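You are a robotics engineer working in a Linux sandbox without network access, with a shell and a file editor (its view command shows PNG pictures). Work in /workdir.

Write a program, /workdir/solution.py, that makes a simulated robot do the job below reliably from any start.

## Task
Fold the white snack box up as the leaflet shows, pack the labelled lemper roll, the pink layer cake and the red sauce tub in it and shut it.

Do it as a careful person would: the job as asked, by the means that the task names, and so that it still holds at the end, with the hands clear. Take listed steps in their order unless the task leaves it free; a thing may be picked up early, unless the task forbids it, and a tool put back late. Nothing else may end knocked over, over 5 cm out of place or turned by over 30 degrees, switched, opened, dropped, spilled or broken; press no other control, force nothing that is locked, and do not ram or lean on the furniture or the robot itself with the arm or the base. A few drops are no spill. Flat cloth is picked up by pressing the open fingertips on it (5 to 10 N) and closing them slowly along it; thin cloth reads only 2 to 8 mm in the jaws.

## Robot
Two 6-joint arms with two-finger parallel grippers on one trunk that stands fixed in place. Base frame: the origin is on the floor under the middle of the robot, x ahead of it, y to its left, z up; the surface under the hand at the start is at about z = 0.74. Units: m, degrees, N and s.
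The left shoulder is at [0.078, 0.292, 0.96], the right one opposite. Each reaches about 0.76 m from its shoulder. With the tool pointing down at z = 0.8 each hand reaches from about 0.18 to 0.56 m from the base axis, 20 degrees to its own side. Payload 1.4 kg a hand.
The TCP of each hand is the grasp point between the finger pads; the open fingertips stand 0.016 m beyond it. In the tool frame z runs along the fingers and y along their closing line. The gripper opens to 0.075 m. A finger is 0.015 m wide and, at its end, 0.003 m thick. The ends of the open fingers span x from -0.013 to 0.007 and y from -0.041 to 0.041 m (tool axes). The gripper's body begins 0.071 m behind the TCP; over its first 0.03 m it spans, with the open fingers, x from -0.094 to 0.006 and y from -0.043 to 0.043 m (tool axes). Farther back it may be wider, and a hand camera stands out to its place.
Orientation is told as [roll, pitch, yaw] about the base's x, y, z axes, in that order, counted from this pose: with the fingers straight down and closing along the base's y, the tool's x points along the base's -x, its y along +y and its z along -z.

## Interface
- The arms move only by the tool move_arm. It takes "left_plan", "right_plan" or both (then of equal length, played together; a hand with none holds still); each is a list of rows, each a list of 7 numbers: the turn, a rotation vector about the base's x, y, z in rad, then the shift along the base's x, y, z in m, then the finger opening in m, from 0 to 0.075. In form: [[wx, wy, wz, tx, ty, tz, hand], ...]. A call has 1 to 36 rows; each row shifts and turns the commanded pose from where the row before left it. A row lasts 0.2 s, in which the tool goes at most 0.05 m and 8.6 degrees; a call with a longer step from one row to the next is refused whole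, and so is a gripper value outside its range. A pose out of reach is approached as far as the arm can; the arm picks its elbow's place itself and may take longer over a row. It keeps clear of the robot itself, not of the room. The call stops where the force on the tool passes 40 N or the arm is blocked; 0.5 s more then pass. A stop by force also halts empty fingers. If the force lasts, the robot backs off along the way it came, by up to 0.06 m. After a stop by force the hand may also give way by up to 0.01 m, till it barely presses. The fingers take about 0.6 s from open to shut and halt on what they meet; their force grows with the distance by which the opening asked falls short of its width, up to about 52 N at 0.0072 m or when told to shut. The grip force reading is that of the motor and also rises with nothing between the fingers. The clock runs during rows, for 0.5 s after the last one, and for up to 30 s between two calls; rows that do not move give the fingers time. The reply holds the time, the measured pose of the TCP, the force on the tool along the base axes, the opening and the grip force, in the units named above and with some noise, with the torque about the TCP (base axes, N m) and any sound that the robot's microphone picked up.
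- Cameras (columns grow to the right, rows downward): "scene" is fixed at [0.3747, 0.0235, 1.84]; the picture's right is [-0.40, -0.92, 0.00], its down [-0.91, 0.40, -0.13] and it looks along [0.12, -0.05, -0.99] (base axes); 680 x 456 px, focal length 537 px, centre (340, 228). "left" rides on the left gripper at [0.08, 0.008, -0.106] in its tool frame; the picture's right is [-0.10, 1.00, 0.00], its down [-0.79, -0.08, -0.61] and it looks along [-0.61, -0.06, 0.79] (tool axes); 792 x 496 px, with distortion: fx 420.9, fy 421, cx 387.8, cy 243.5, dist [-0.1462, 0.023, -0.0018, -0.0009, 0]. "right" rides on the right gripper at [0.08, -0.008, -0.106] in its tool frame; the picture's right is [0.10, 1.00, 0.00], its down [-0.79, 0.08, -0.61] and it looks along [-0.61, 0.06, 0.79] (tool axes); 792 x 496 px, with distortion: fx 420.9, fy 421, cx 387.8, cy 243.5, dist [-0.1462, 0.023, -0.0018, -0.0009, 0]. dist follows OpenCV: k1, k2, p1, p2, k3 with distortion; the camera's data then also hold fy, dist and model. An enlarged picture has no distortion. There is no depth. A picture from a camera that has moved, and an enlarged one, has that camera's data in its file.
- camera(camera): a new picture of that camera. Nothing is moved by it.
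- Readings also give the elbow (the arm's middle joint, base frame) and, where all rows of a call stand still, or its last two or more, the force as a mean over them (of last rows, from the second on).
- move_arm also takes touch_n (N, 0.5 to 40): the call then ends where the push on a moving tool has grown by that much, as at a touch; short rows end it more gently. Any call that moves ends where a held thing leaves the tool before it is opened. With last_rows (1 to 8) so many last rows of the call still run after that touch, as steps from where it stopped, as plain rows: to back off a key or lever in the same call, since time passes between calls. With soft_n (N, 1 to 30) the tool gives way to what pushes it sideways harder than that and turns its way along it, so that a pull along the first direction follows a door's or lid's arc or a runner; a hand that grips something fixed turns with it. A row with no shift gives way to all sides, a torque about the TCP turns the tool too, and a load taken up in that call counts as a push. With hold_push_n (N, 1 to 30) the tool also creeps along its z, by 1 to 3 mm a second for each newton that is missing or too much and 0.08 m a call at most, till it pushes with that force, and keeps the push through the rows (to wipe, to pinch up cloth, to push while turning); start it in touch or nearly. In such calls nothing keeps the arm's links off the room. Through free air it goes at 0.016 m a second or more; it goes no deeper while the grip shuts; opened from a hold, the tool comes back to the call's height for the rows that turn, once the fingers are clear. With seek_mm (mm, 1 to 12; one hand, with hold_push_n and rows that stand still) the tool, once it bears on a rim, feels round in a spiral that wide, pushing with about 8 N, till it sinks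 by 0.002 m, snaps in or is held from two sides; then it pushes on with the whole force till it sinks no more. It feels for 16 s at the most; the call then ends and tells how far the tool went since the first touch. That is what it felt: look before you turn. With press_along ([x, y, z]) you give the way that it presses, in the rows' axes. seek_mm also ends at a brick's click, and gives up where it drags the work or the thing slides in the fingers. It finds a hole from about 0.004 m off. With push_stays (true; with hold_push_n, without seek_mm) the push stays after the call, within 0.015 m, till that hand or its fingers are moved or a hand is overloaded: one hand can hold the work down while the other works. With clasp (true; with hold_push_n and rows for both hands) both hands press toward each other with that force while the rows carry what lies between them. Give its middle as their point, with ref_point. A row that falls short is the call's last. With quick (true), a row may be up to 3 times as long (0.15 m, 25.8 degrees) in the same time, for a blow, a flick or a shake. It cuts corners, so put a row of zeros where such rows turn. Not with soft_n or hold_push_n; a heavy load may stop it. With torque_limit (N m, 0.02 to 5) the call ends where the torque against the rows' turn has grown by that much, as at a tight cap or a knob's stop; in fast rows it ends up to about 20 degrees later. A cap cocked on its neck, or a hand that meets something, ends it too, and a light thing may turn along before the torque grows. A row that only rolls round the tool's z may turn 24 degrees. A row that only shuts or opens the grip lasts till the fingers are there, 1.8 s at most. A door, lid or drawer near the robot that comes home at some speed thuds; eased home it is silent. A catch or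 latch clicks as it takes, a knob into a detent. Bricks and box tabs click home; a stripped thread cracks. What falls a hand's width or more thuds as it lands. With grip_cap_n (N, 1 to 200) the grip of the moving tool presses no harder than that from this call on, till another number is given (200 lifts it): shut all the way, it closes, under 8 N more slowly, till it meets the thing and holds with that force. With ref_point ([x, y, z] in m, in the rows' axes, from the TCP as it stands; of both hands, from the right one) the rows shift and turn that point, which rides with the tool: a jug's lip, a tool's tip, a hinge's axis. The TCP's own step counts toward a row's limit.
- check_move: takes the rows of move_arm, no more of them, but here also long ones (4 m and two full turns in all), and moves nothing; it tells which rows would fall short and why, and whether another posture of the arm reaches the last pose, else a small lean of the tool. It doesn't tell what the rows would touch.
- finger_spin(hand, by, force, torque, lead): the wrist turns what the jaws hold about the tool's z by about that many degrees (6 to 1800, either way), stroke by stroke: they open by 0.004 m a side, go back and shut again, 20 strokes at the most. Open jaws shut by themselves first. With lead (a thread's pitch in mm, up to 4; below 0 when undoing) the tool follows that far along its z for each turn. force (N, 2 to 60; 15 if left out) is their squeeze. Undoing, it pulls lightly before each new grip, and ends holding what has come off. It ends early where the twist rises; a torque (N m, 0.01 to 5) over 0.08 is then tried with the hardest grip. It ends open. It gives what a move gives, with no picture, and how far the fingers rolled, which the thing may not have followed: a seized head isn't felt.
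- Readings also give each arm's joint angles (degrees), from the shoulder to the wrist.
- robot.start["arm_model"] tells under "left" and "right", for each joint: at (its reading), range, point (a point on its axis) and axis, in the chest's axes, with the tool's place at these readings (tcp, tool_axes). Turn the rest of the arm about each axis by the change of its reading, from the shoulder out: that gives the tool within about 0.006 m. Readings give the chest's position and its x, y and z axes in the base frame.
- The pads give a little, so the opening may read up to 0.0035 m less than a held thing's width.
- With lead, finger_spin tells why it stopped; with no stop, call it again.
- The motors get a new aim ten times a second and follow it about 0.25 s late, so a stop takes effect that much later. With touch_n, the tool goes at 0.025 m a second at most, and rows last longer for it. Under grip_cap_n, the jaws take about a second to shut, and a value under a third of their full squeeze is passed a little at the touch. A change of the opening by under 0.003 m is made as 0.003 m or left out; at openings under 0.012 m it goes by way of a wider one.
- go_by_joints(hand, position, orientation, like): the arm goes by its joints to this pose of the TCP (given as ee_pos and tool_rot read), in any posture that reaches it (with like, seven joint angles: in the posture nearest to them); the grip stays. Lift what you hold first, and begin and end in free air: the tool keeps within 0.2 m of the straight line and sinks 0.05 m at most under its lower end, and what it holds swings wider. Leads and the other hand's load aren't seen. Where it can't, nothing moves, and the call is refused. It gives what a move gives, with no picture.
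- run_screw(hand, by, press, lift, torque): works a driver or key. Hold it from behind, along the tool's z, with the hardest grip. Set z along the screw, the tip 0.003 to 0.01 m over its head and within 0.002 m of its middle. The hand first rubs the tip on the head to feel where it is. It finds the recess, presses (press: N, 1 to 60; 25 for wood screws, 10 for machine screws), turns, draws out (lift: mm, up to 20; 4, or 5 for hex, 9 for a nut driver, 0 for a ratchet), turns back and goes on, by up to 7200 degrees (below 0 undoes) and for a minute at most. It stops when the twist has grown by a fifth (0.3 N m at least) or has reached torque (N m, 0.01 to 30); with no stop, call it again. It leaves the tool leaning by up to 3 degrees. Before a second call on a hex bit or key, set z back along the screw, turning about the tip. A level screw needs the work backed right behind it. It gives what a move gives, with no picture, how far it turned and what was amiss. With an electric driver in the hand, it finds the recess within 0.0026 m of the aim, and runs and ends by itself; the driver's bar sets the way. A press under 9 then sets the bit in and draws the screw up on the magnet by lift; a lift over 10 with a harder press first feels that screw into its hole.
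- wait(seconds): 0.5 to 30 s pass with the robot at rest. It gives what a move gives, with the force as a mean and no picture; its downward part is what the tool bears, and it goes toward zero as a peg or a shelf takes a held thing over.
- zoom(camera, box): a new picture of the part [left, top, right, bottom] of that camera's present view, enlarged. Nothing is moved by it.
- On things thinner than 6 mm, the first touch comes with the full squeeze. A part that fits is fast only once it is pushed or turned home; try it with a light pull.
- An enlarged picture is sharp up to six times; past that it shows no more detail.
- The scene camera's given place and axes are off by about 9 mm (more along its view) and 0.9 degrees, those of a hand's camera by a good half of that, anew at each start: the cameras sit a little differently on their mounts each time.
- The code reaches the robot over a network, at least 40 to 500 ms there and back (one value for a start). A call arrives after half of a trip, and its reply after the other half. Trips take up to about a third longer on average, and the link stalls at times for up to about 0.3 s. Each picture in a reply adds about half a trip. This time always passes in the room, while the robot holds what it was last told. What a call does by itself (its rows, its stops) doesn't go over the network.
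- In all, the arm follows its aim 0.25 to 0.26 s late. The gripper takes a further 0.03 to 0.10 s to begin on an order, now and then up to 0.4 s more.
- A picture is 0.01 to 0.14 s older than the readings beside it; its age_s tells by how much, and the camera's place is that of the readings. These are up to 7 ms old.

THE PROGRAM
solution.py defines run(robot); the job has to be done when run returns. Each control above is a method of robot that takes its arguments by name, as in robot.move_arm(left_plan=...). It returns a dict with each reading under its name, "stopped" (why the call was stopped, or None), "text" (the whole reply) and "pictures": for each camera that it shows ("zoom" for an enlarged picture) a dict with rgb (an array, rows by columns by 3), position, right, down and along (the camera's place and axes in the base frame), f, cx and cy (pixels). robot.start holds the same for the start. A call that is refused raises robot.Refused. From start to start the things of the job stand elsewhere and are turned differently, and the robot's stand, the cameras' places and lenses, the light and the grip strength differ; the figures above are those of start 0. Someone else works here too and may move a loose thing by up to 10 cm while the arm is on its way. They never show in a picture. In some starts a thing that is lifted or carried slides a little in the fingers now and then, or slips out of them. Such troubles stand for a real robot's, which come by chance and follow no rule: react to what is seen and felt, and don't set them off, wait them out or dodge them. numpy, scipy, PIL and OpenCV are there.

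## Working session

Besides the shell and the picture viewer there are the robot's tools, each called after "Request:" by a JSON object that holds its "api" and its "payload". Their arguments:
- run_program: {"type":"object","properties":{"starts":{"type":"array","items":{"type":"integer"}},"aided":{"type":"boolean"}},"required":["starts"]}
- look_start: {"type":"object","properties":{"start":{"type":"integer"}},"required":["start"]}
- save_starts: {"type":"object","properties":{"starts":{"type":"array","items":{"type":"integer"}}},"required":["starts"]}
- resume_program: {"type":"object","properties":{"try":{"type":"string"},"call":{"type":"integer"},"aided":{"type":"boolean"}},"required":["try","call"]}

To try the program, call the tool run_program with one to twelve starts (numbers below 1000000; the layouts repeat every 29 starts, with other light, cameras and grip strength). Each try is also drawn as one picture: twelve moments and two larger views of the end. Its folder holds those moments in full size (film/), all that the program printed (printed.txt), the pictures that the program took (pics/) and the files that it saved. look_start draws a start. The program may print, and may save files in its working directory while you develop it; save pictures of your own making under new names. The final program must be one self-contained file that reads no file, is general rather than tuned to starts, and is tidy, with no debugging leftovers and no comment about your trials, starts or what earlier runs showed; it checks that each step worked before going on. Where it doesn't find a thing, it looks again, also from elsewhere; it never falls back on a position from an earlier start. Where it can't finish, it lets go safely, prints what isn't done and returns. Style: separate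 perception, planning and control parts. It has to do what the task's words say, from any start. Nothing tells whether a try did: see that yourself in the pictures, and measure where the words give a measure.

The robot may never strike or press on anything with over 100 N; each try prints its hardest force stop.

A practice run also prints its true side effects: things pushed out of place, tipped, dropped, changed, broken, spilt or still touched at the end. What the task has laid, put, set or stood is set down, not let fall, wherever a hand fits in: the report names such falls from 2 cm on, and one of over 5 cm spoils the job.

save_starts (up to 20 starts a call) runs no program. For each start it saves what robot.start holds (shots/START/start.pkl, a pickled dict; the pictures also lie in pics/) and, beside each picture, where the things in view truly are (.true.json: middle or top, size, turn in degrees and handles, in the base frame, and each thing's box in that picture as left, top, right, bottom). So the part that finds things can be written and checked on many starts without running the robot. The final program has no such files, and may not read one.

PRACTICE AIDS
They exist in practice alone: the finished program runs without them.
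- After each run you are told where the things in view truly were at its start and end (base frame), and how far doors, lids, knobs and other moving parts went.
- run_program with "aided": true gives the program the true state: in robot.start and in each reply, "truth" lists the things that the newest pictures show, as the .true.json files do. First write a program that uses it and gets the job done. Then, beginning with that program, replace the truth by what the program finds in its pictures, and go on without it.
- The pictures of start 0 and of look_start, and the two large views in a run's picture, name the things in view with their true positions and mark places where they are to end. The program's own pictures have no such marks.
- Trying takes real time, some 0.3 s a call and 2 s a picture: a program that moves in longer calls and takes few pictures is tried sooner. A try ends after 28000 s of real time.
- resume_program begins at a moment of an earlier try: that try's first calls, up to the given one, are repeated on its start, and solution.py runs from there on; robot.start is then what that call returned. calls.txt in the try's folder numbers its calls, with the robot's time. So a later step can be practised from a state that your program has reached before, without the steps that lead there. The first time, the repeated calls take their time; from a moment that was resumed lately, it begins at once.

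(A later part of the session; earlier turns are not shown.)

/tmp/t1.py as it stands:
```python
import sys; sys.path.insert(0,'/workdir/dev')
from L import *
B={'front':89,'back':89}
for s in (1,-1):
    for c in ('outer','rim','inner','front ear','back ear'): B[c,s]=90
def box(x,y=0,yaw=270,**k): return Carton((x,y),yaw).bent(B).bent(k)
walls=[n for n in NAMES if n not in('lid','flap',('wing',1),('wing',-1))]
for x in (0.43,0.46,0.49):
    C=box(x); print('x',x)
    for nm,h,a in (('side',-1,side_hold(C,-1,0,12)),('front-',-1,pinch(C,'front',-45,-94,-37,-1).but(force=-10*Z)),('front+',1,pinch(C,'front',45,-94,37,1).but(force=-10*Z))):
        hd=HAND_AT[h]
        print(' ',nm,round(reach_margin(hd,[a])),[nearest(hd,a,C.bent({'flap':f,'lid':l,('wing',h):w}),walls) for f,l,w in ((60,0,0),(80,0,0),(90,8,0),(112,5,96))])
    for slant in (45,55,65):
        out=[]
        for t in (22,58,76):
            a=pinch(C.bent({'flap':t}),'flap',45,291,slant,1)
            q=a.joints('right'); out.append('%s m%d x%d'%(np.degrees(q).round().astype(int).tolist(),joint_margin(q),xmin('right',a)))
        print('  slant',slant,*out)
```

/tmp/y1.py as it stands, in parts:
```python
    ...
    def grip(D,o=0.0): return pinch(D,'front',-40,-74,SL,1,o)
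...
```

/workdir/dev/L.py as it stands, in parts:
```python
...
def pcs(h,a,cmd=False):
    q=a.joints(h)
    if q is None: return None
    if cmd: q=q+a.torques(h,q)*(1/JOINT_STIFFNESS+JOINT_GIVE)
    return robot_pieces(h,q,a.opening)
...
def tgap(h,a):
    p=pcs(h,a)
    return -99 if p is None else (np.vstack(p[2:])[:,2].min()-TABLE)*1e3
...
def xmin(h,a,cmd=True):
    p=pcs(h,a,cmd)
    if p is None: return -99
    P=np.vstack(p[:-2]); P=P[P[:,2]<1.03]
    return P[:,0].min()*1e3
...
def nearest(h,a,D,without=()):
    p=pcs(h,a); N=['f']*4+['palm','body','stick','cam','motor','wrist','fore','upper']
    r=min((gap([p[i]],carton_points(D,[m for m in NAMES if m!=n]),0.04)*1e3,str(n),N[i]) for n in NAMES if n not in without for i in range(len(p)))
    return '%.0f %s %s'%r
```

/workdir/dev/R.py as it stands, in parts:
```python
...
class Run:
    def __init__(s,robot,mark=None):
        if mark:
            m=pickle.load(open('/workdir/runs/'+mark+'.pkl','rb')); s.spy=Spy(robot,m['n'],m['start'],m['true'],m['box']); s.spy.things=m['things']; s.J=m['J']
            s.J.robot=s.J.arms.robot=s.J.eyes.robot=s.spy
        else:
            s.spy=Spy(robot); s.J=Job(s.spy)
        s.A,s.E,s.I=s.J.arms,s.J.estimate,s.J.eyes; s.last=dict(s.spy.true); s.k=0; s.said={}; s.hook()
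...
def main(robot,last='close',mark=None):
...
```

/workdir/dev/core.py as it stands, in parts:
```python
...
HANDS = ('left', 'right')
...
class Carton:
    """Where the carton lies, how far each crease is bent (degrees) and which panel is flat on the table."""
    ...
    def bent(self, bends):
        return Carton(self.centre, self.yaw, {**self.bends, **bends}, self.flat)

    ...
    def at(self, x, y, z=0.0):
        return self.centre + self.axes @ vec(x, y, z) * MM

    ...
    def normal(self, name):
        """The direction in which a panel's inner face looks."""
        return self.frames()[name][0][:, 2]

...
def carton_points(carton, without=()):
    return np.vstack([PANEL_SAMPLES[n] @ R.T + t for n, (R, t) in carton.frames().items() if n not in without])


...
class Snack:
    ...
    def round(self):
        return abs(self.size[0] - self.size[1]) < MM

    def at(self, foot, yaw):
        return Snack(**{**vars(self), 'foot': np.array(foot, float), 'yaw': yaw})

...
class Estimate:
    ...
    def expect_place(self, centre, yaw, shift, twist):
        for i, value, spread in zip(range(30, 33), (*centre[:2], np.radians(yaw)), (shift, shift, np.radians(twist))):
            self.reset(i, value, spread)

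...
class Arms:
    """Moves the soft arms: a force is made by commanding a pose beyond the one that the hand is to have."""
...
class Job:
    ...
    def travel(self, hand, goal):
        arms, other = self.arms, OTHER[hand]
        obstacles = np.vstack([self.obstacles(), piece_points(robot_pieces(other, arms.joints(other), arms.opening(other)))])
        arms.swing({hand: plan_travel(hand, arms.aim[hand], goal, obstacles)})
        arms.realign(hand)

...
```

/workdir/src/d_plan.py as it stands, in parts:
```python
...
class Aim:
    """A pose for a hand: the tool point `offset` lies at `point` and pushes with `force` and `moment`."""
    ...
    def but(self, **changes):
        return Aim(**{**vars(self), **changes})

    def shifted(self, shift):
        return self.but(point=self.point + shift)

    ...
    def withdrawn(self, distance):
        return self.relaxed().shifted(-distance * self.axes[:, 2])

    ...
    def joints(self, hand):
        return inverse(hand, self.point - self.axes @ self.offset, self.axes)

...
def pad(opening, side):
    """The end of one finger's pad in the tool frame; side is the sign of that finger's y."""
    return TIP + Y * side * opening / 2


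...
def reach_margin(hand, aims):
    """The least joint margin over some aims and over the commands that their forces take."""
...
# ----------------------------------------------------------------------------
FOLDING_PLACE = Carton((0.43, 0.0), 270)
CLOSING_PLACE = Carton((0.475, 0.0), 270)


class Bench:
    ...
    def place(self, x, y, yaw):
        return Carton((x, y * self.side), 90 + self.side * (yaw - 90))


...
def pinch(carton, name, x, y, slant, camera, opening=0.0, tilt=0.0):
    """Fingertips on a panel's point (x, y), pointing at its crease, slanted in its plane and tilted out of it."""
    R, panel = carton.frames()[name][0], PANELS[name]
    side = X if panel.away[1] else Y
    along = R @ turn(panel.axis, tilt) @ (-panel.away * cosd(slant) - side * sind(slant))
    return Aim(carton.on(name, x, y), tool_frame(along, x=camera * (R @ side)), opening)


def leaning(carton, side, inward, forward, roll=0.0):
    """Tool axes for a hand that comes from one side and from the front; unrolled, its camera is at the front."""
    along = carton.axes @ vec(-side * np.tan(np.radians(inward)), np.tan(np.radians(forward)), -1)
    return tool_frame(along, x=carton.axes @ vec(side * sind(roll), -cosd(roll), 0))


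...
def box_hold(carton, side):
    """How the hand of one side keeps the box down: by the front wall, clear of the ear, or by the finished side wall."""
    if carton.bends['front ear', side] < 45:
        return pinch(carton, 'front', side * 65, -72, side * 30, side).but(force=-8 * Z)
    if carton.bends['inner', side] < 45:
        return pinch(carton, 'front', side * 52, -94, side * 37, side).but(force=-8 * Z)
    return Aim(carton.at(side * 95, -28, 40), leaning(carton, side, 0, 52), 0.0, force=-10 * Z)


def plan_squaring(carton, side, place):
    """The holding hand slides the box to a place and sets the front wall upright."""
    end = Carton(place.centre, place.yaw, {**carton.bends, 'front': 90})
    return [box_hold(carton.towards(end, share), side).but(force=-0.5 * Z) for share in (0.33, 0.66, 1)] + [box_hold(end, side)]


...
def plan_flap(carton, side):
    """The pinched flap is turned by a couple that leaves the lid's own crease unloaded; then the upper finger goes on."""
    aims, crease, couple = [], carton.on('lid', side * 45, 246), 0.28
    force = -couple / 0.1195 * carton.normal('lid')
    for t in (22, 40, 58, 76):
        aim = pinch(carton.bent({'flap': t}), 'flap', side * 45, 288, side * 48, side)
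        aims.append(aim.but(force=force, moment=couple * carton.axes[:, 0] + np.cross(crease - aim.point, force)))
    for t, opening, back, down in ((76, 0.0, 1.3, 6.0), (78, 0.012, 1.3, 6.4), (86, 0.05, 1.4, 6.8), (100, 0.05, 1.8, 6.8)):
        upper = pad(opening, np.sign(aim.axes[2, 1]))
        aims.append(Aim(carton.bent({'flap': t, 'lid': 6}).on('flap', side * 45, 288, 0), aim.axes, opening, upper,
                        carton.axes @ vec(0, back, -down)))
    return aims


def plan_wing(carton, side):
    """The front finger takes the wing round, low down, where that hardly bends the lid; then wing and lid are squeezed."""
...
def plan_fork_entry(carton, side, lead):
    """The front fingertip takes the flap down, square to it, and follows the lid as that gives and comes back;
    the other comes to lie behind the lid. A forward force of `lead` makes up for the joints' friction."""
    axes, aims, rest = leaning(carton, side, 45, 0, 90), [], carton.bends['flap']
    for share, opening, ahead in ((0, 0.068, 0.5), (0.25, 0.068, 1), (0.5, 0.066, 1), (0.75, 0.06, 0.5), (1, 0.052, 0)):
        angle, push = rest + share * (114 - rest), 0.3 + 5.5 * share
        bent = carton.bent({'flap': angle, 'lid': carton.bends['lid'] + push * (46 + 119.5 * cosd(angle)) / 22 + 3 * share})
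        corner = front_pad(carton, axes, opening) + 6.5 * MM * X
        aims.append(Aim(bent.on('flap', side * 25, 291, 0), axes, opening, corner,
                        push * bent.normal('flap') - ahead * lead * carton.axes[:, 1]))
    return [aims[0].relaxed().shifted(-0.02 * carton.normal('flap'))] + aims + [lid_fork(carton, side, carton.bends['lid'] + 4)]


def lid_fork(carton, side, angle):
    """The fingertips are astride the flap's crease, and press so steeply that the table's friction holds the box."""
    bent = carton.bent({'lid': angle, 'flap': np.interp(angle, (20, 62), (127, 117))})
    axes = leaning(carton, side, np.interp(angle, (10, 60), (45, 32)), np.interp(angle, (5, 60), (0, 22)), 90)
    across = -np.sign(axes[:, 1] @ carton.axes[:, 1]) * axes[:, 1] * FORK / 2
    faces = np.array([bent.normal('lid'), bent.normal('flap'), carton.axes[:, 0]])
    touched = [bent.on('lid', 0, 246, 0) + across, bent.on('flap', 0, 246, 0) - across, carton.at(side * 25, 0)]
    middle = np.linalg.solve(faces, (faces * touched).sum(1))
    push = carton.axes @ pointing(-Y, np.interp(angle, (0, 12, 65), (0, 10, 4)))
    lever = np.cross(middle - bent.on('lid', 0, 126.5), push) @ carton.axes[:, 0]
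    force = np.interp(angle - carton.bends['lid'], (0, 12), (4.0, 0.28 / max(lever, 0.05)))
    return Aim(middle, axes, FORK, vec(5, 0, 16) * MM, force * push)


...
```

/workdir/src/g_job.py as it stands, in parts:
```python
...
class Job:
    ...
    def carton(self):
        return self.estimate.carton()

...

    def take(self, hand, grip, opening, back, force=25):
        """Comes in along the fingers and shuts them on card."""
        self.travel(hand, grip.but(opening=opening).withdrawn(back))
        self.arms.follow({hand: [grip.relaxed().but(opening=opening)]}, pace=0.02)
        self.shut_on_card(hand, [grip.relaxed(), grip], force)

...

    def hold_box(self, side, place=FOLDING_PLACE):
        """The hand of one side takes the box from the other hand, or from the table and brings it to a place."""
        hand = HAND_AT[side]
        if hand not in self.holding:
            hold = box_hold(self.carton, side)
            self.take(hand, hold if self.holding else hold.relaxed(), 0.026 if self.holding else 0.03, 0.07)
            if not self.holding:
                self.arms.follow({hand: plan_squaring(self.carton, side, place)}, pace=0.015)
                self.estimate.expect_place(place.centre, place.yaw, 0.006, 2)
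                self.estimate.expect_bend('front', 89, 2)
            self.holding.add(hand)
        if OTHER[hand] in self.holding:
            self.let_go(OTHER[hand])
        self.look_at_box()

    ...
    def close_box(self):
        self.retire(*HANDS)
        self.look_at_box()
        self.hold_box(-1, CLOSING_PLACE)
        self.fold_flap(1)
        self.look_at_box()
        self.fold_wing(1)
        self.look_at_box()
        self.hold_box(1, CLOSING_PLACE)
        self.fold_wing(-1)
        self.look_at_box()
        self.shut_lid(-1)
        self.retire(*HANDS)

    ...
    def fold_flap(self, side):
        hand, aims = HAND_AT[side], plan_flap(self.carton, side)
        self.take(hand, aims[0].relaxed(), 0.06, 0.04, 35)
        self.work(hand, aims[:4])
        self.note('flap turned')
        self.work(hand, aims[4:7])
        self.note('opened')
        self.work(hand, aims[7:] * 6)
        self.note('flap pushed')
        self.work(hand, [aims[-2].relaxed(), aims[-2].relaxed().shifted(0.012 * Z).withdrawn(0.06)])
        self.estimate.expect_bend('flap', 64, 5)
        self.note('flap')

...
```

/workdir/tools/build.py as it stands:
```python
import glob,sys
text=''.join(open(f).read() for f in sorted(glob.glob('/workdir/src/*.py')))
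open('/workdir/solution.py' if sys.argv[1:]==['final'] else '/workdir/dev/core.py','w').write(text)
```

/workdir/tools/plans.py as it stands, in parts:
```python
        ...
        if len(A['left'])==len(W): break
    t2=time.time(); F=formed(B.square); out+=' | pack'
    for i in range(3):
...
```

```bash
cd /workdir && python3 - <<'E'
def sub(f,a,b,n=1):
    s=open(f).read(); assert s.count(a)==n,(f,a,s.count(a)); open(f,'w').write(s.replace(a,b))
d='src/d_plan.py'; g='src/g_job.py'
sub(d,"FOLDING_PLACE = Carton((0.43, 0.0), 270)\nCLOSING_PLACE = Carton((0.475, 0.0), 270)\n","WORK_PLACE = Carton((0.43, 0.0), 270)\n")
s=open(d).read().replace('FOLDING_PLACE','WORK_PLACE'); open(d,'w').write(s)
sub(d,'''def plan_squaring(carton, side, place):
    """The holding hand slides the box to a place and sets the front wall upright."""
    end = Carton(place.centre, place.yaw,''','''def plan_squaring(carton, side):
    """The holding hand slides the box to its place and sets the front wall upright."""
    end = Carton(WORK_PLACE.centre, WORK_PLACE.yaw,''')
sub(d,"Aim(carton.at(side * 95, -28, 40), leaning(carton, side, 0, 52)","Aim(carton.at(side * 95, -24, 42), leaning(carton, side, 0, 54)")
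sub(d,'''    aims, crease, couple = [], carton.on('lid', side * 45, 246), 0.28
    force = -couple / 0.1195 * carton.normal('lid')
    for t in (22, 40, 58, 76):
        aim = pinch(carton.bent({'flap': t}), 'flap', side * 45, 288, side * 48, side)
        aims.append(aim.but(force=force, moment=couple * carton.axes[:, 0] + np.cross(crease - aim.point, force)))
    for t, opening, back, down in ((76, 0.0, 1.3, 6.0), (78, 0.012, 1.3, 6.4), (86, 0.05, 1.4, 6.8), (100, 0.05, 1.8, 6.8)):
        upper = pad(opening, np.sign(aim.axes[2, 1]))
        aims.append(Aim(carton.bent({'flap': t, 'lid': 6}).on('flap', side * 45, 288, 0), aim.axes, opening, upper,
                        carton.axes @ vec(0, back, -down)))
    return aims
''','''    def grip(angle):
        return pinch(carton.bent({'flap': angle}), 'flap', side * 45, 288, side * 48, side)

    crease, couple = carton.on('lid', side * 45, 246), 0.28
    force = -couple / 0.1195 * carton.normal('lid')
    aims = [aim.but(force=force, moment=couple * carton.axes[:, 0] + np.cross(crease - aim.point, force))
            for aim in map(grip, (22, 40, 58, 76))]
    for t, pitch, opening, back, down in ((76, 76, 0.0, 1.3, 6.0), (78, 74, 0.012, 1.3, 6.4), (86, 64, 0.05, 1.4, 6.8),
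                                          (100, 60, 0.05, 1.8, 6.8)):
        axes = grip(pitch).axes
        aims.append(Aim(carton.bent({'flap': t, 'lid': 6}).on('flap', side * 45, 288, 0), axes, opening,
                        pad(opening, np.sign(axes[2, 1])), carton.axes @ vec(0, back, -down)))
    return aims
''')
sub(g,'''    def hold_box(self, side, place=FOLDING_PLACE):
        """The hand of one side takes the box from the other hand, or from the table and brings it to a place."""''','''    def hold_box(self, side):
        """The hand of one side takes the box from the other hand, or from the table and brings it to its place."""''')
sub(g,"plan_squaring(self.carton, side, place)","plan_squaring(self.carton, side)")
sub(g,"expect_place(place.centre, place.yaw,","expect_place(WORK_PLACE.centre, WORK_PLACE.yaw,")
sub(g,", CLOSING_PLACE)",")",2)
sub('tools/plans.py','B.square','WORK_PLACE')
E
cat > /tmp/t5.py <<'E'
exec(open('/tmp/t1.py').read().split('for x in')[0])
V=((0,0,0),(-0.012,0.01,3),(0.012,-0.01,-3),(0.012,0.01,3))
Cs=[box(0.43+dx,dy,270+dyaw,flap=55,lid=-3) for dx,dy,dyaw in V]
for inward in (45,50,56,62):
  for x in (25,45):
    out=[]
    for C in Cs:
        E=plan_fork_entry(C,-1,0.7); ax=leaning(C,-1,inward,0,90); E=[a.but(axes=ax).shifted((25-x)*MM*C.axes[:,0]) for a in E]; E=[E[0].withdrawn(0.02)]+E
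        out.append([reach_margin('left',[a]) for a in E])
    print(inward,x,np.min(out,0).round(),np.degrees(E[4].joints('left')).round())
C=box(0.43); a=plan_wing(C,1)[8]; print(np.degrees(a.joints('right')))
E
python3 /tmp/t5.py
```

```text
45 25 [-99. -99.  15.  25.  30.  34.  33.  34.] [ 22.  34.  74.  49.  50. -56.]
45 45 [-99. -99.  15.  24.  29.  32.  32.  33.] [ 20.  33.  76.  50.  49. -59.]
50 25 [-99.   5.  23.  31.  36.  39.  38.  39.] [ 21.  32.  79.  43.  45. -56.]
50 45 [-2.  9. 21. 29. 34. 37. 37. 38.] [ 18.  31.  81.  45.  44. -59.]
56 25 [16. 20. 31. 36. 36. 36. 36. 36.] [ 19.  31.  85.  35.  40. -55.]
56 45 [15. 21. 28. 35. 35. 35. 35. 35.] [ 16.  30.  86.  38.  38. -58.]
62 25 [27. 29. 29. 30. 30. 30. 30. 30.] [ 17.  29.  91.  27.  34. -52.]
62 45 [22. 29. 29. 29. 29. 29. 29. 29.] [ 14.  29.  91.  31.  33. -56.]
[ 10.267  46.746  90.57   29.834  39.159 106.394]
```

```bash
cd /workdir && sed -i 's/axes, aims, rest = leaning(carton, side, 45, 0, 90)/axes, aims, rest = leaning(carton, side, 55, 0, 90)/; s/np.interp(angle, (10, 60), (45, 32))/np.interp(angle, (5, 60), (52, 32))/' src/d_plan.py && python3 tools/build.py && cat > solution.py <<'E'
import sys,os; sys.path.insert(0,'/workdir/dev')
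from R import *
def run(robot):
    main(robot,'close','069_start%s/pack'%os.getcwd().split('start')[-1])
E
python3 - <<'E'
s=open('/workdir/dev/R.py').read()
s=s.replace("s.J=m['J']\n","s.J=m['J']; vars(s.J.arms).setdefault('adrift',set(HANDS))\n")
open('/workdir/dev/R.py','w').write(s)
E
```

```text
(no output)
```

Request:
{"api": "resume_program", "payload": {"try": "runs/069_start8", "call": 245, "aided": true}}

```text
start 8: the program ran to its end; ended at 517 s after 6 calls; force stops 0; side effects: none; picture: runs/073_start8/film.png
truly, at the start (base frame, m): white snack box middle [0.346, -0.155, 0.741], turned -89.0 degrees; labelled lemper roll middle [0.389, 0.161, 0.757], turned 149.0 degrees; white snack box inside top [0.35, -0.155, 0.743], turned -89.0 degrees; pink layer cake middle [0.448, 0.078, 0.751], turned -124.0 degrees; red sauce tub middle [0.282, -0.449, 0.753], turned -166.0 degrees; white snack box right inner wall middle [0.35, -0.357, 0.741], turned to 0.0 degrees (shut 90.0, open 0.0); white snack box right wall top middle [0.35, -0.322, 0.741], turned to 0.0 degrees (shut 90.0, open 0.0); white snack box right outer wall middle [0.349, -0.286, 0.741], turned to 0.0 degrees (shut 90.0, open 0.0); white snack box right back ear middle [0.441, -0.276, 0.741], turned to 0.0 degrees (shut 90.0, open 0.0); white snack box right front ear middle [0.256, -0.279, 0.741], turned to -0.0 degrees (shut 90.0, open 0.0); white snack box left front ear middle [0.251, -0.035, 0.741], turned to -0.0 degrees (shut 90.0, open 0.0); white snack box left inner wall middle [0.342, 0.047, 0.741], turned to 0.0 degrees (shut 90.0, open 0.0); white snack box left wall top middle [0.343, 0.012, 0.741], turned to 0.0 degrees (shut 90.0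, open 0.0); white snack box left outer wall middle [0.344, -0.024, 0.741], turned to 0.0 degrees (shut 90.0, open 0.0); white snack box right lid wing middle [0.536, -0.263, 0.741], turned to 0.0 degrees (shut 90.0, open 0.0); white snack box back wall middle [0.44, -0.153, 0.741], turned to -0.0 degrees (shut 90.0, open 0.0)
truly, at the end (base frame, m): white snack box middle [0.484, -0.024, 0.741], turned -106.0 degrees; labelled lemper roll middle [0.495, 0.025, 0.76], turned -103.0 degrees; white snack box inside top [0.488, -0.025, 0.743], turned -106.0 degrees; pink layer cake middle [0.487, -0.022, 0.754], turned -100.0 degrees; red sauce tub middle [0.46, -0.07, 0.756], turned -105.0 degrees; white snack box left front ear middle [0.478, 0.076, 0.772], turned to 89.6 degrees (shut 90.0, open 0.0); white snack box left wall top middle [0.51, 0.067, 0.807], turned to 88.8 degrees (shut 90.0, open 0.0); white snack box left inner wall middle [0.509, 0.064, 0.775], turned to 90.6 degrees (shut 90.0, open 0.0); white snack box left outer wall middle [0.511, 0.07, 0.774], turned to 89.6 degrees (shut 90.0, open 0.0); white snack box front wall middle [0.425, -0.007, 0.774], turned to 91.2 degrees (shut 90.0, open 0.0); white snack box left back ear middle [0.543, 0.058, 0.773], turned to 89.5 degrees (shut 90.0, open 0.0); white snack box left lid wing middle [0.575, 0.065, 0.867], turned to 1.3 degrees (shut 90.0, open 0.0); white snack box back wall middle [0.543, -0.041, 0.774], turned to 89.5 degrees (shut 90.0, open 0.0); white snack box lid middle [0.545, -0.042, 0.866], turned to -0.8 degrees (shut 90.0, open 0.0); white snack box right inner wall middle [0.458, -0.112, 0.775], turned to 91.5 degrees (shut 90.0, open 0.0); white snack box right wall top middle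 [0.457, -0.116, 0.807], turned to 87.9 degrees (shut 90.0, open 0.0)
truly, parts that move: white snack box right inner wall turns from 90 (shut) to 0 (open) degrees: 0 at the start, 0 to 91.5 on the way, 91.5 at the end; white snack box right wall top turns from 90 (shut) to 0 (open) degrees: 0 at the start, 0 to 87.9 on the way, 87.9 at the end; white snack box right outer wall turns from 90 (shut) to 0 (open) degrees: 0 at the start, 0 to 89.6 on the way, 89.6 at the end; white snack box right back ear turns from 90 (shut) to 0 (open) degrees: 0 at the start, 0 to 89.5 on the way, 89.5 at the end; white snack box right front ear turns from 90 (shut) to 0 (open) degrees: -0 at the start, -0 to -0 on the way, -0 at the end; white snack box left front ear turns from 90 (shut) to 0 (open) degrees: -0 at the start, -0 to 89.6 on the way, 89.6 at the end; white snack box left inner wall turns from 90 (shut) to 0 (open) degrees: 0 at the start, 0 to 90.6 on the way, 90.6 at the end; white snack box left wall top turns from 90 (shut) to 0 (open) degrees: 0 at the start, 0 to 88.8 on the way, 88.8 at the end
FAILED in close at call 250: Setback('the left hand missed the card') | front=91.2 back=89.5 lid=-0.8 flap=0.8? fe+=89.5? be+=89.5? o+=89.6? r+=87.9 i+=91.5 w+=1.2? fe-=89.6 be-=89.5 o-=89.6 r-=88.8 i-=90.6 w-=1.3
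```

```bash
cd /workdir && cut -c1-220 runs/073*/log.txt
```

```text
[1s 0.54 w177]#246 looked box d(-2,1,-1) | 
shut_on_card:1807 < take:1802 < hold_box:2036 < close_box:2067 Setback('the left hand missed the card')
#251 failed l(-95,-25,43)F(0,2,-2)o0 box d(14,35,-14) | front=91.2 lid=-0.8
```

```bash
cd /workdir && cat > /tmp/t2.py <<'E'
exec(open('/tmp/t1.py').read().split('for x in')[0])
C=box(0.43)
def pts(s,wings): return np.vstack([carton_points(C.bent({'flap':f,'lid':l,('wing',s):w}),walls) for f,l,w in [(f,l,w) for f,l in ((45,0),(60,0),(75,0),(75,8),(90,9),(112,8),(128,8)) for w in wings]])
P={-1:pts(-1,(0,)),1:pts(1,(94,))}
F=np.array([C.at(x,y,66) for x in np.arange(-95,96,2.) for y in (-63,-60)])
for lean in (40,44,48,52,56,60):
  for y in (-35,-28,-20,-12):
    z=max(z for z in range(20,70) if gap(pcs('left',Aim(C.at(-95,y,z),leaning(C,-1,0,lean),0.02)),F)<0.003)+1
    a={s:Aim(C.at(s*95,y,z),leaning(C,s,0,lean),0.009,force=-10*Z) for s in (1,-1)}
    if z<54: print(lean,y,z,'flap',[round(gap(pcs(HAND_AT[s],a[s]),P[s])*1e3) for s in (-1,1)],'xmin',round(xmin('left',a[-1])),'table',round(tgap('left',a[-1])),nearest('right',a[1],C.bent({'flap':75,'lid':8,('wing',1):94}),walls))
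E
python3 /tmp/t2.py
```

```text
40 -28 48 flap [3, 3] xmin 186 table 69 7 flap f
40 -20 40 flap [2, 2] xmin 193 table 61 7 flap f
40 -12 32 flap [-3, -3] xmin 200 table 53 -1 ('wing', 1) f
44 -28 52 flap [8, 8] xmin 180 table 62 10 flap f
44 -20 44 flap [5, 5] xmin 187 table 54 7 flap f
44 -12 37 flap [4, 4] xmin 194 table 47 9 flap f
48 -20 48 flap [9, 9] xmin 182 table 47 11 flap f
48 -12 42 flap [7, 6] xmin 190 table 41 6 flap f
52 -20 52 flap [17, 17] xmin 179 table 40 20 flap f
52 -12 47 flap [10, 10] xmin 186 table 35 13 flap f
56 -12 51 flap [17, 17] xmin 184 table 28 22 flap f
```

```bash
cd /workdir && cat >> /tmp/t2.py <<'E'
print('front')
S=np.array([C.at(x,y,68) for y in np.arange(-63,60,2.) for x in (-90,-95,-100)])
for slant in (45,52,58,64):
  for x in (20,35,50,62):
    mk=lambda s,z,o:pinch(C,'front',s*x,-61.5-z+1.5,s*slant,s,o).but(force=-10*Z)
    zs=[z for z in range(15,70) if gap(pcs('left',mk(-1,z,0.02)),S)<0.003]; z=max(zs+[25])+1
    a={s:mk(s,z,0.003) for s in (1,-1)}
    if z<54: print(slant,x,z,'flap',[round(gap(pcs(HAND_AT[s],a[s]),P[s])*1e3) for s in (-1,1)],'reach',round(reach_margin('left',[a[-1]])),'xmin',round(xmin('left',a[-1])),'table',round(tgap('left',a[-1])),nearest('right',a[1],C.bent({'flap':75,'lid':8,('wing',1):94}),walls),nearest('right',a[1],C.bent({'flap':60,'lid':0,('wing',1):94}),walls))
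E
sed -i 's/for lean in (40,44,48,52,56,60):/for lean in (54,58,62):/; s/for y in (-35,-28,-20,-12):/for y in (-16,-10,-4,2):/' /tmp/t2.py; python3 /tmp/t2.py
```

```text
54 -16 51 flap [16, 16] xmin 182 table 33 21 flap f
54 -10 47 flap [11, 11] xmin 187 table 29 15 flap f
54 -4 44 flap [10, 10] xmin 192 table 26 9 flap f
54 2 40 flap [6, 6] xmin 198 table 22 8 flap f
58 -10 52 flap [19, 19] xmin 186 table 23 25 flap f
58 -4 48 flap [12, 12] xmin 191 table 19 19 flap f
58 2 45 flap [12, 12] xmin 196 table 16 13 flap f
62 -4 53 flap [22, 22] xmin 191 table 13 27 ('wing', 1) f
62 2 50 flap [15, 15] xmin 197 table 10 23 flap f
front
45 20 26 flap [-6, -6] reach 51 xmin 284 table 33 -5 flap motor -1 flap motor
45 35 34 flap [2, 2] reach 49 xmin 285 table 41 6 flap motor 2 flap motor
45 50 47 flap [3, 3] reach 49 xmin 286 table 54 5 flap palm 11 flap motor
52 20 34 flap [3, 3] reach 44 xmin 279 table 22 4 flap motor 8 flap motor
52 35 44 flap [3, 3] reach 43 xmin 281 table 32 6 flap palm 10 flap motor
58 20 43 flap [3, 3] reach 39 xmin 275 table 14 9 flap palm 13 flap motor
58 35 51 flap [3, 3] reach 37 xmin 277 table 22 9 flap palm 22 ('wing', 1) palm
64 20 51 flap [3, 3] reach 33 xmin 272 table 6 11 ('wing', 1) palm 22 ('wing', 1) palm
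```

```bash
cd /workdir && python3 - <<'E'
def sub(f,a,b,n=1):
    s=open(f).read(); assert s.count(a)==n,(f,a,s.count(a)); open(f,'w').write(s.replace(a,b))
d='src/d_plan.py'; g='src/g_job.py'
sub(d,"Aim(carton.at(side * 95, -24, 42), leaning(carton, side, 0, 54)","Aim(carton.at(side * 95, -12, 51), leaning(carton, side, 0, 56)")
sub(g,'''    def take(self, hand, grip, opening, back, force=25):
        """Comes in along the fingers and shuts them on card."""
        self.travel(hand, grip.but(opening=opening).withdrawn(back))
''','''    def take(self, hand, grip, opening, back, rise=0.0, force=35):
        """Comes in along the fingers and shuts them on card."""
        self.travel(hand, grip.but(opening=opening).withdrawn(back).shifted(rise * Z))
''')
sub(g,"0.026 if self.holding else 0.03, 0.07)","0.026 if self.holding else 0.03, 0.055, 0.015)")
sub(g,"0.06, 0.04, 35)","0.06, 0.04)")
E
python3 tools/build.py
```

```text
(no output)
```

Request:
{"api": "resume_program", "payload": {"try": "runs/069_start8", "call": 245, "aided": true}}

```text
start 8: the program ran to its end; ended at 643 s after 58 calls; force stops 0; side effects: none; picture: runs/074_start8/film.png
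truly, at the start (base frame, m): white snack box middle [0.346, -0.155, 0.741], turned -89.0 degrees; labelled lemper roll middle [0.389, 0.161, 0.757], turned 149.0 degrees; white snack box inside top [0.35, -0.155, 0.743], turned -89.0 degrees; pink layer cake middle [0.448, 0.078, 0.751], turned -124.0 degrees; red sauce tub middle [0.282, -0.449, 0.753], turned -166.0 degrees; white snack box right inner wall middle [0.35, -0.357, 0.741], turned to 0.0 degrees (shut 90.0, open 0.0); white snack box right wall top middle [0.35, -0.322, 0.741], turned to 0.0 degrees (shut 90.0, open 0.0); white snack box right outer wall middle [0.349, -0.286, 0.741], turned to 0.0 degrees (shut 90.0, open 0.0); white snack box right back ear middle [0.441, -0.276, 0.741], turned to 0.0 degrees (shut 90.0, open 0.0); white snack box right front ear middle [0.256, -0.279, 0.741], turned to -0.0 degrees (shut 90.0, open 0.0); white snack box left front ear middle [0.251, -0.035, 0.741], turned to -0.0 degrees (shut 90.0, open 0.0); white snack box left inner wall middle [0.342, 0.047, 0.741], turned to 0.0 degrees (shut 90.0, open 0.0); white snack box left wall top middle [0.343, 0.012, 0.741], turned to 0.0 degrees (shut 90.0, open 0.0); white snack box left outer wall middle [0.344, -0.024, 0.741], turned to 0.0 degrees (shut 90.0, open 0.0); white snack box right lid wing middle [0.536, -0.263, 0.741], turned to 0.0 degrees (shut 90.0, open 0.0); white snack box back wall middle [0.44, -0.153, 0.741], turned to -0.0 degrees (shut 90.0, open 0.0)
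truly, at the end (base frame, m): white snack box middle [0.428, 0.009, 0.741], turned -87.0 degrees; labelled lemper roll middle [0.421, 0.059, 0.76], turned -84.0 degrees; white snack box inside top [0.432, 0.009, 0.743], turned -87.0 degrees; pink layer cake middle [0.43, 0.012, 0.754], turned -81.0 degrees; red sauce tub middle [0.422, -0.041, 0.756], turned -86.0 degrees; white snack box left wall top middle [0.423, 0.104, 0.807], turned to 87.4 degrees (shut 90.0, open 0.0); white snack box left front ear middle [0.388, 0.102, 0.773], turned to 89.5 degrees (shut 90.0, open 0.0); white snack box left outer wall middle [0.422, 0.107, 0.774], turned to 89.6 degrees (shut 90.0, open 0.0); white snack box right front ear middle [0.399, -0.088, 0.773], turned to 89.5 degrees (shut 90.0, open 0.0); white snack box right wall top middle [0.433, -0.086, 0.807], turned to 87.0 degrees (shut 90.0, open 0.0); white snack box left inner wall middle [0.423, 0.1, 0.775], turned to 92.0 degrees (shut 90.0, open 0.0); white snack box left lid wing middle [0.424, 0.096, 0.78], turned to 89.7 degrees (shut 90.0, open 0.0); white snack box right outer wall middle [0.433, -0.089, 0.774], turned to 89.6 degrees (shut 90.0, open 0.0); white snack box right inner wall middle [0.433, -0.082, 0.775], turned to 92.4 degrees (shut 90.0, open 0.0); white snack box right lid wing middle [0.433, -0.078, 0.78], turned to 89.3 degrees (shut 90.0, open 0.0); white snack box front wall middle [0.366, 0.006, 0.774], turned to 89.2 degrees (shut 90.0, open 0.0)
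truly, parts that move: white snack box right inner wall turns from 90 (shut) to 0 (open) degrees: 0 at the start, 0 to 92.6 on the way, 92.4 at the end; white snack box right wall top turns from 90 (shut) to 0 (open) degrees: 0 at the start, 0 to 88 on the way, 87 at the end; white snack box right outer wall turns from 90 (shut) to 0 (open) degrees: 0 at the start, 0 to 89.9 on the way, 89.6 at the end; white snack box right back ear turns from 90 (shut) to 0 (open) degrees: 0 at the start, 0 to 89.6 on the way, 89.6 at the end; white snack box right front ear turns from 90 (shut) to 0 (open) degrees: -0 at the start, -0 to 89.6 on the way, 89.5 at the end; white snack box left front ear turns from 90 (shut) to 0 (open) degrees: -0 at the start, -0 to 89.6 on the way, 89.5 at the end; white snack box left inner wall turns from 90 (shut) to 0 (open) degrees: 0 at the start, 0 to 92 on the way, 92 at the end; white snack box left wall top turns from 90 (shut) to 0 (open) degrees: 0 at the start, 0 to 88.9 on the way, 87.4 at the end
ok |
```

```bash
cd /workdir && cut -c1-220 runs/074*/log.txt
```

```text
[1s 0.54 w177]#246 looked box d(-2,1,-1) | 
[2s 0.64 w161]#252 looked l(-92,-11,54)F(-1,-4,-7)o9 box d(-2,2,-0) | i-=91.8
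#257 flap turned l(-93,-12,54)F(-0,-3,-8)o9 r(46,24,198)F(0,3,1)o2 box d(-3,2,1) | back=88.1 flap=77.2
#258 opened l(-92,-12,54)F(-0,-3,-8)o9 r(63,-15,119)F(-0,1,-1)o50 box d(-3,2,1) | 
#259 flap pushed l(-93,-12,53)F(-0,-3,-8)o9 r(68,-15,108)F(-0,1,-1)o50 box d(-3,2,1) | 
#260 flap l(-92,-12,54)F(-0,-3,-8)o9 r(89,-27,216)F(2,-3,1)o50 box d(-3,2,1) | back=90.1 lid=0.8 flap=58.8
[3s 0.72 w138]#261 looked l(-92,-5,54)F(-0,-3,-8)o9 r(89,-22,216)F(2,-3,1)o50 box d(-3,8,0) | 
      est/true flap 64/59
#264 wing pushed l(-93,-5,54)F(-0,-2,-8)o9 r(61,46,114)F(-1,1,0)o41 box d(-3,8,0) | lid=-3.8 w+=141.7
#265 wing squeezed l(-92,-6,54)F(-0,-2,-9)o9 r(55,62,113)F(-2,1,-1)o7 box d(-4,8,0) | lid=0.6 w+=172.0
#266 wing l(-93,-6,54)F(-0,-2,-9)o9 r(139,24,142)F(1,-0,1)o64 box d(-4,8,0) | w+=89.3
[4s 0.72 w185]#267 looked l(-92,-9,54)F(-0,-2,-9)o9 r(139,18,142)F(1,-0,1)o64 box d(-3,3,-1) | 
      est/true flap 64/58
[5s 0.67 w176]#272 looked l(-96,-76,95)F(-1,-4,4)o20 r(91,-10,54)F(0,0,-10)o9 box d(-3,3,-1) | i+=92.6 r-=87.4
      est/true flap 63/58
#274 wing pushed l(-61,46,114)F(2,1,0)o43 r(91,-10,53)F(0,-0,-10)o9 box d(-2,2,-1) | lid=-4.9 w-=143.1
#275 wing squeezed l(-53,60,112)F(1,1,-1)o7 r(91,-10,53)F(0,-0,-10)o9 box d(-2,2,-1) | lid=0.2 flap=58.1 w-=172.0
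#276 wing l(-139,24,143)F(-1,0,1)o64 r(91,-10,53)F(0,-0,-10)o9 box d(-2,2,-1) | back=89.1 w-=89.8
[6s 0.62 w191]#277 looked l(-139,22,143)F(-1,0,1)o64 r(91,-12,53)F(0,-0,-10)o9 box d(-2,1,-0) | 
      est/true flap 63/58
[7l 0.55 w47]#279 looked l(-41,33,234)F(-0,-0,1)o68 r(91,-11,53)F(0,-0,-10)o9 box d(-2,1,-0) | lid=-0.9
#280 entry l(-26,34,232)F(1,-0,-1)o68 r(91,-11,53)F(0,-0,-10)o9 box d(-2,1,-0) | 
#281 entry l(-25,21,209)F(-0,-0,0)o68 r(91,-12,53)F(0,0,-10)o9 box d(-2,1,-0) | lid=1.2 flap=59.8
#282 entry l(-26,0,192)F(0,-0,-1)o68 r(91,-11,53)F(0,-0,-10)o9 box d(-2,1,-0) | back=90.7 lid=6.2 flap=76.9
#283 entry l(-28,-7,174)F(-0,0,-2)o65 r(91,-11,53)F(0,0,-10)o9 box d(-2,1,-0) | flap=96.3
#284 entry l(-28,2,164)F(-1,1,-2)o59 r(91,-11,53)F(0,0,-10)o9 box d(-2,1,-0) | lid=3.9 flap=111.7
#285 entry l(-30,22,156)F(-0,1,-3)o53 r(90,-12,53)F(0,1,-11)o9 box d(-2,1,-0) | back=89.7 lid=-0.5 flap=128.5
#286 entry l(-28,33,150)F(-0,0,-3)o37 r(91,-12,53)F(0,0,-10)o9 box d(-2,1,-0) | lid=5.8 flap=133.4
#286 astride l(-28,33,150)F(-0,0,-3)o37 r(91,-12,53)F(0,0,-10)o9 box d(-2,1,-0) | 
#287 alone l(-29,33,149)F(-0,0,-3)o36 r(94,-101,111)F(1,-5,4)o20 box d(-2,1,-0) | r+=87.0
#288 lid 6 l(-28,31,147)F(-0,-0,-3)o36 r(94,-101,111)F(1,-5,4)o20 box d(-2,1,-0) | back=90.7 lid=6.9 flap=135.4
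#289 lid 14 l(-28,22,144)F(-1,-1,-3)o37 r(94,-101,111)F(1,-5,4)o20 box d(-2,1,-0) | lid=12.7
#290 lid 26 l(-28,12,138)F(-0,-2,-3)o37 r(94,-101,111)F(1,-5,4)o20 box d(-2,1,-0) | lid=19.5
#291 lid 40 l(-28,2,132)F(0,-2,-3)o37 r(94,-101,111)F(1,-5,4)o20 box d(-2,1,-0) | lid=27.6 flap=134.5
#292 lid 54 l(-28,-15,116)F(1,-1,-4)o37 r(94,-101,111)F(1,-5,4)o20 box d(-2,1,-0) | lid=43.8 flap=130.9
#293 lid 62 l(-28,-25,105)F(1,0,-5)o37 r(94,-101,111)F(1,-5,4)o20 box d(-2,1,-0) | lid=54.4 flap=127.7
#294 lid 70 l(-28,-31,92)F(2,1,-5)o37 r(94,-101,111)F(1,-5,4)o20 box d(-2,2,-0) | lid=65.0 flap=124.2
#295 lid 74 l(-28,-34,85)F(1,1,-5)o37 r(94,-101,111)F(1,-5,4)o20 box d(-2,2,-0) | lid=70.7 flap=122.6
#296 shutting l(-29,-14,90)F(0,-1,-2)o50 r(94,-101,111)F(1,-5,4)o20 box d(-2,1,1) | lid=72.1 flap=102.3
#297 shutting l(-27,-14,80)F(0,-1,-3)o64 r(94,-101,111)F(1,-5,4)o20 box d(-2,-0,1) | lid=79.2 flap=98.6
#298 shutting l(-33,-22,65)F(1,0,-9)o64 r(94,-101,111)F(1,-5,4)o20 box d(-9,-7,2) | lid=91.1 flap=88.6
#303 end box d(-9,-7,2) | 
MARK close 303 t=643
```

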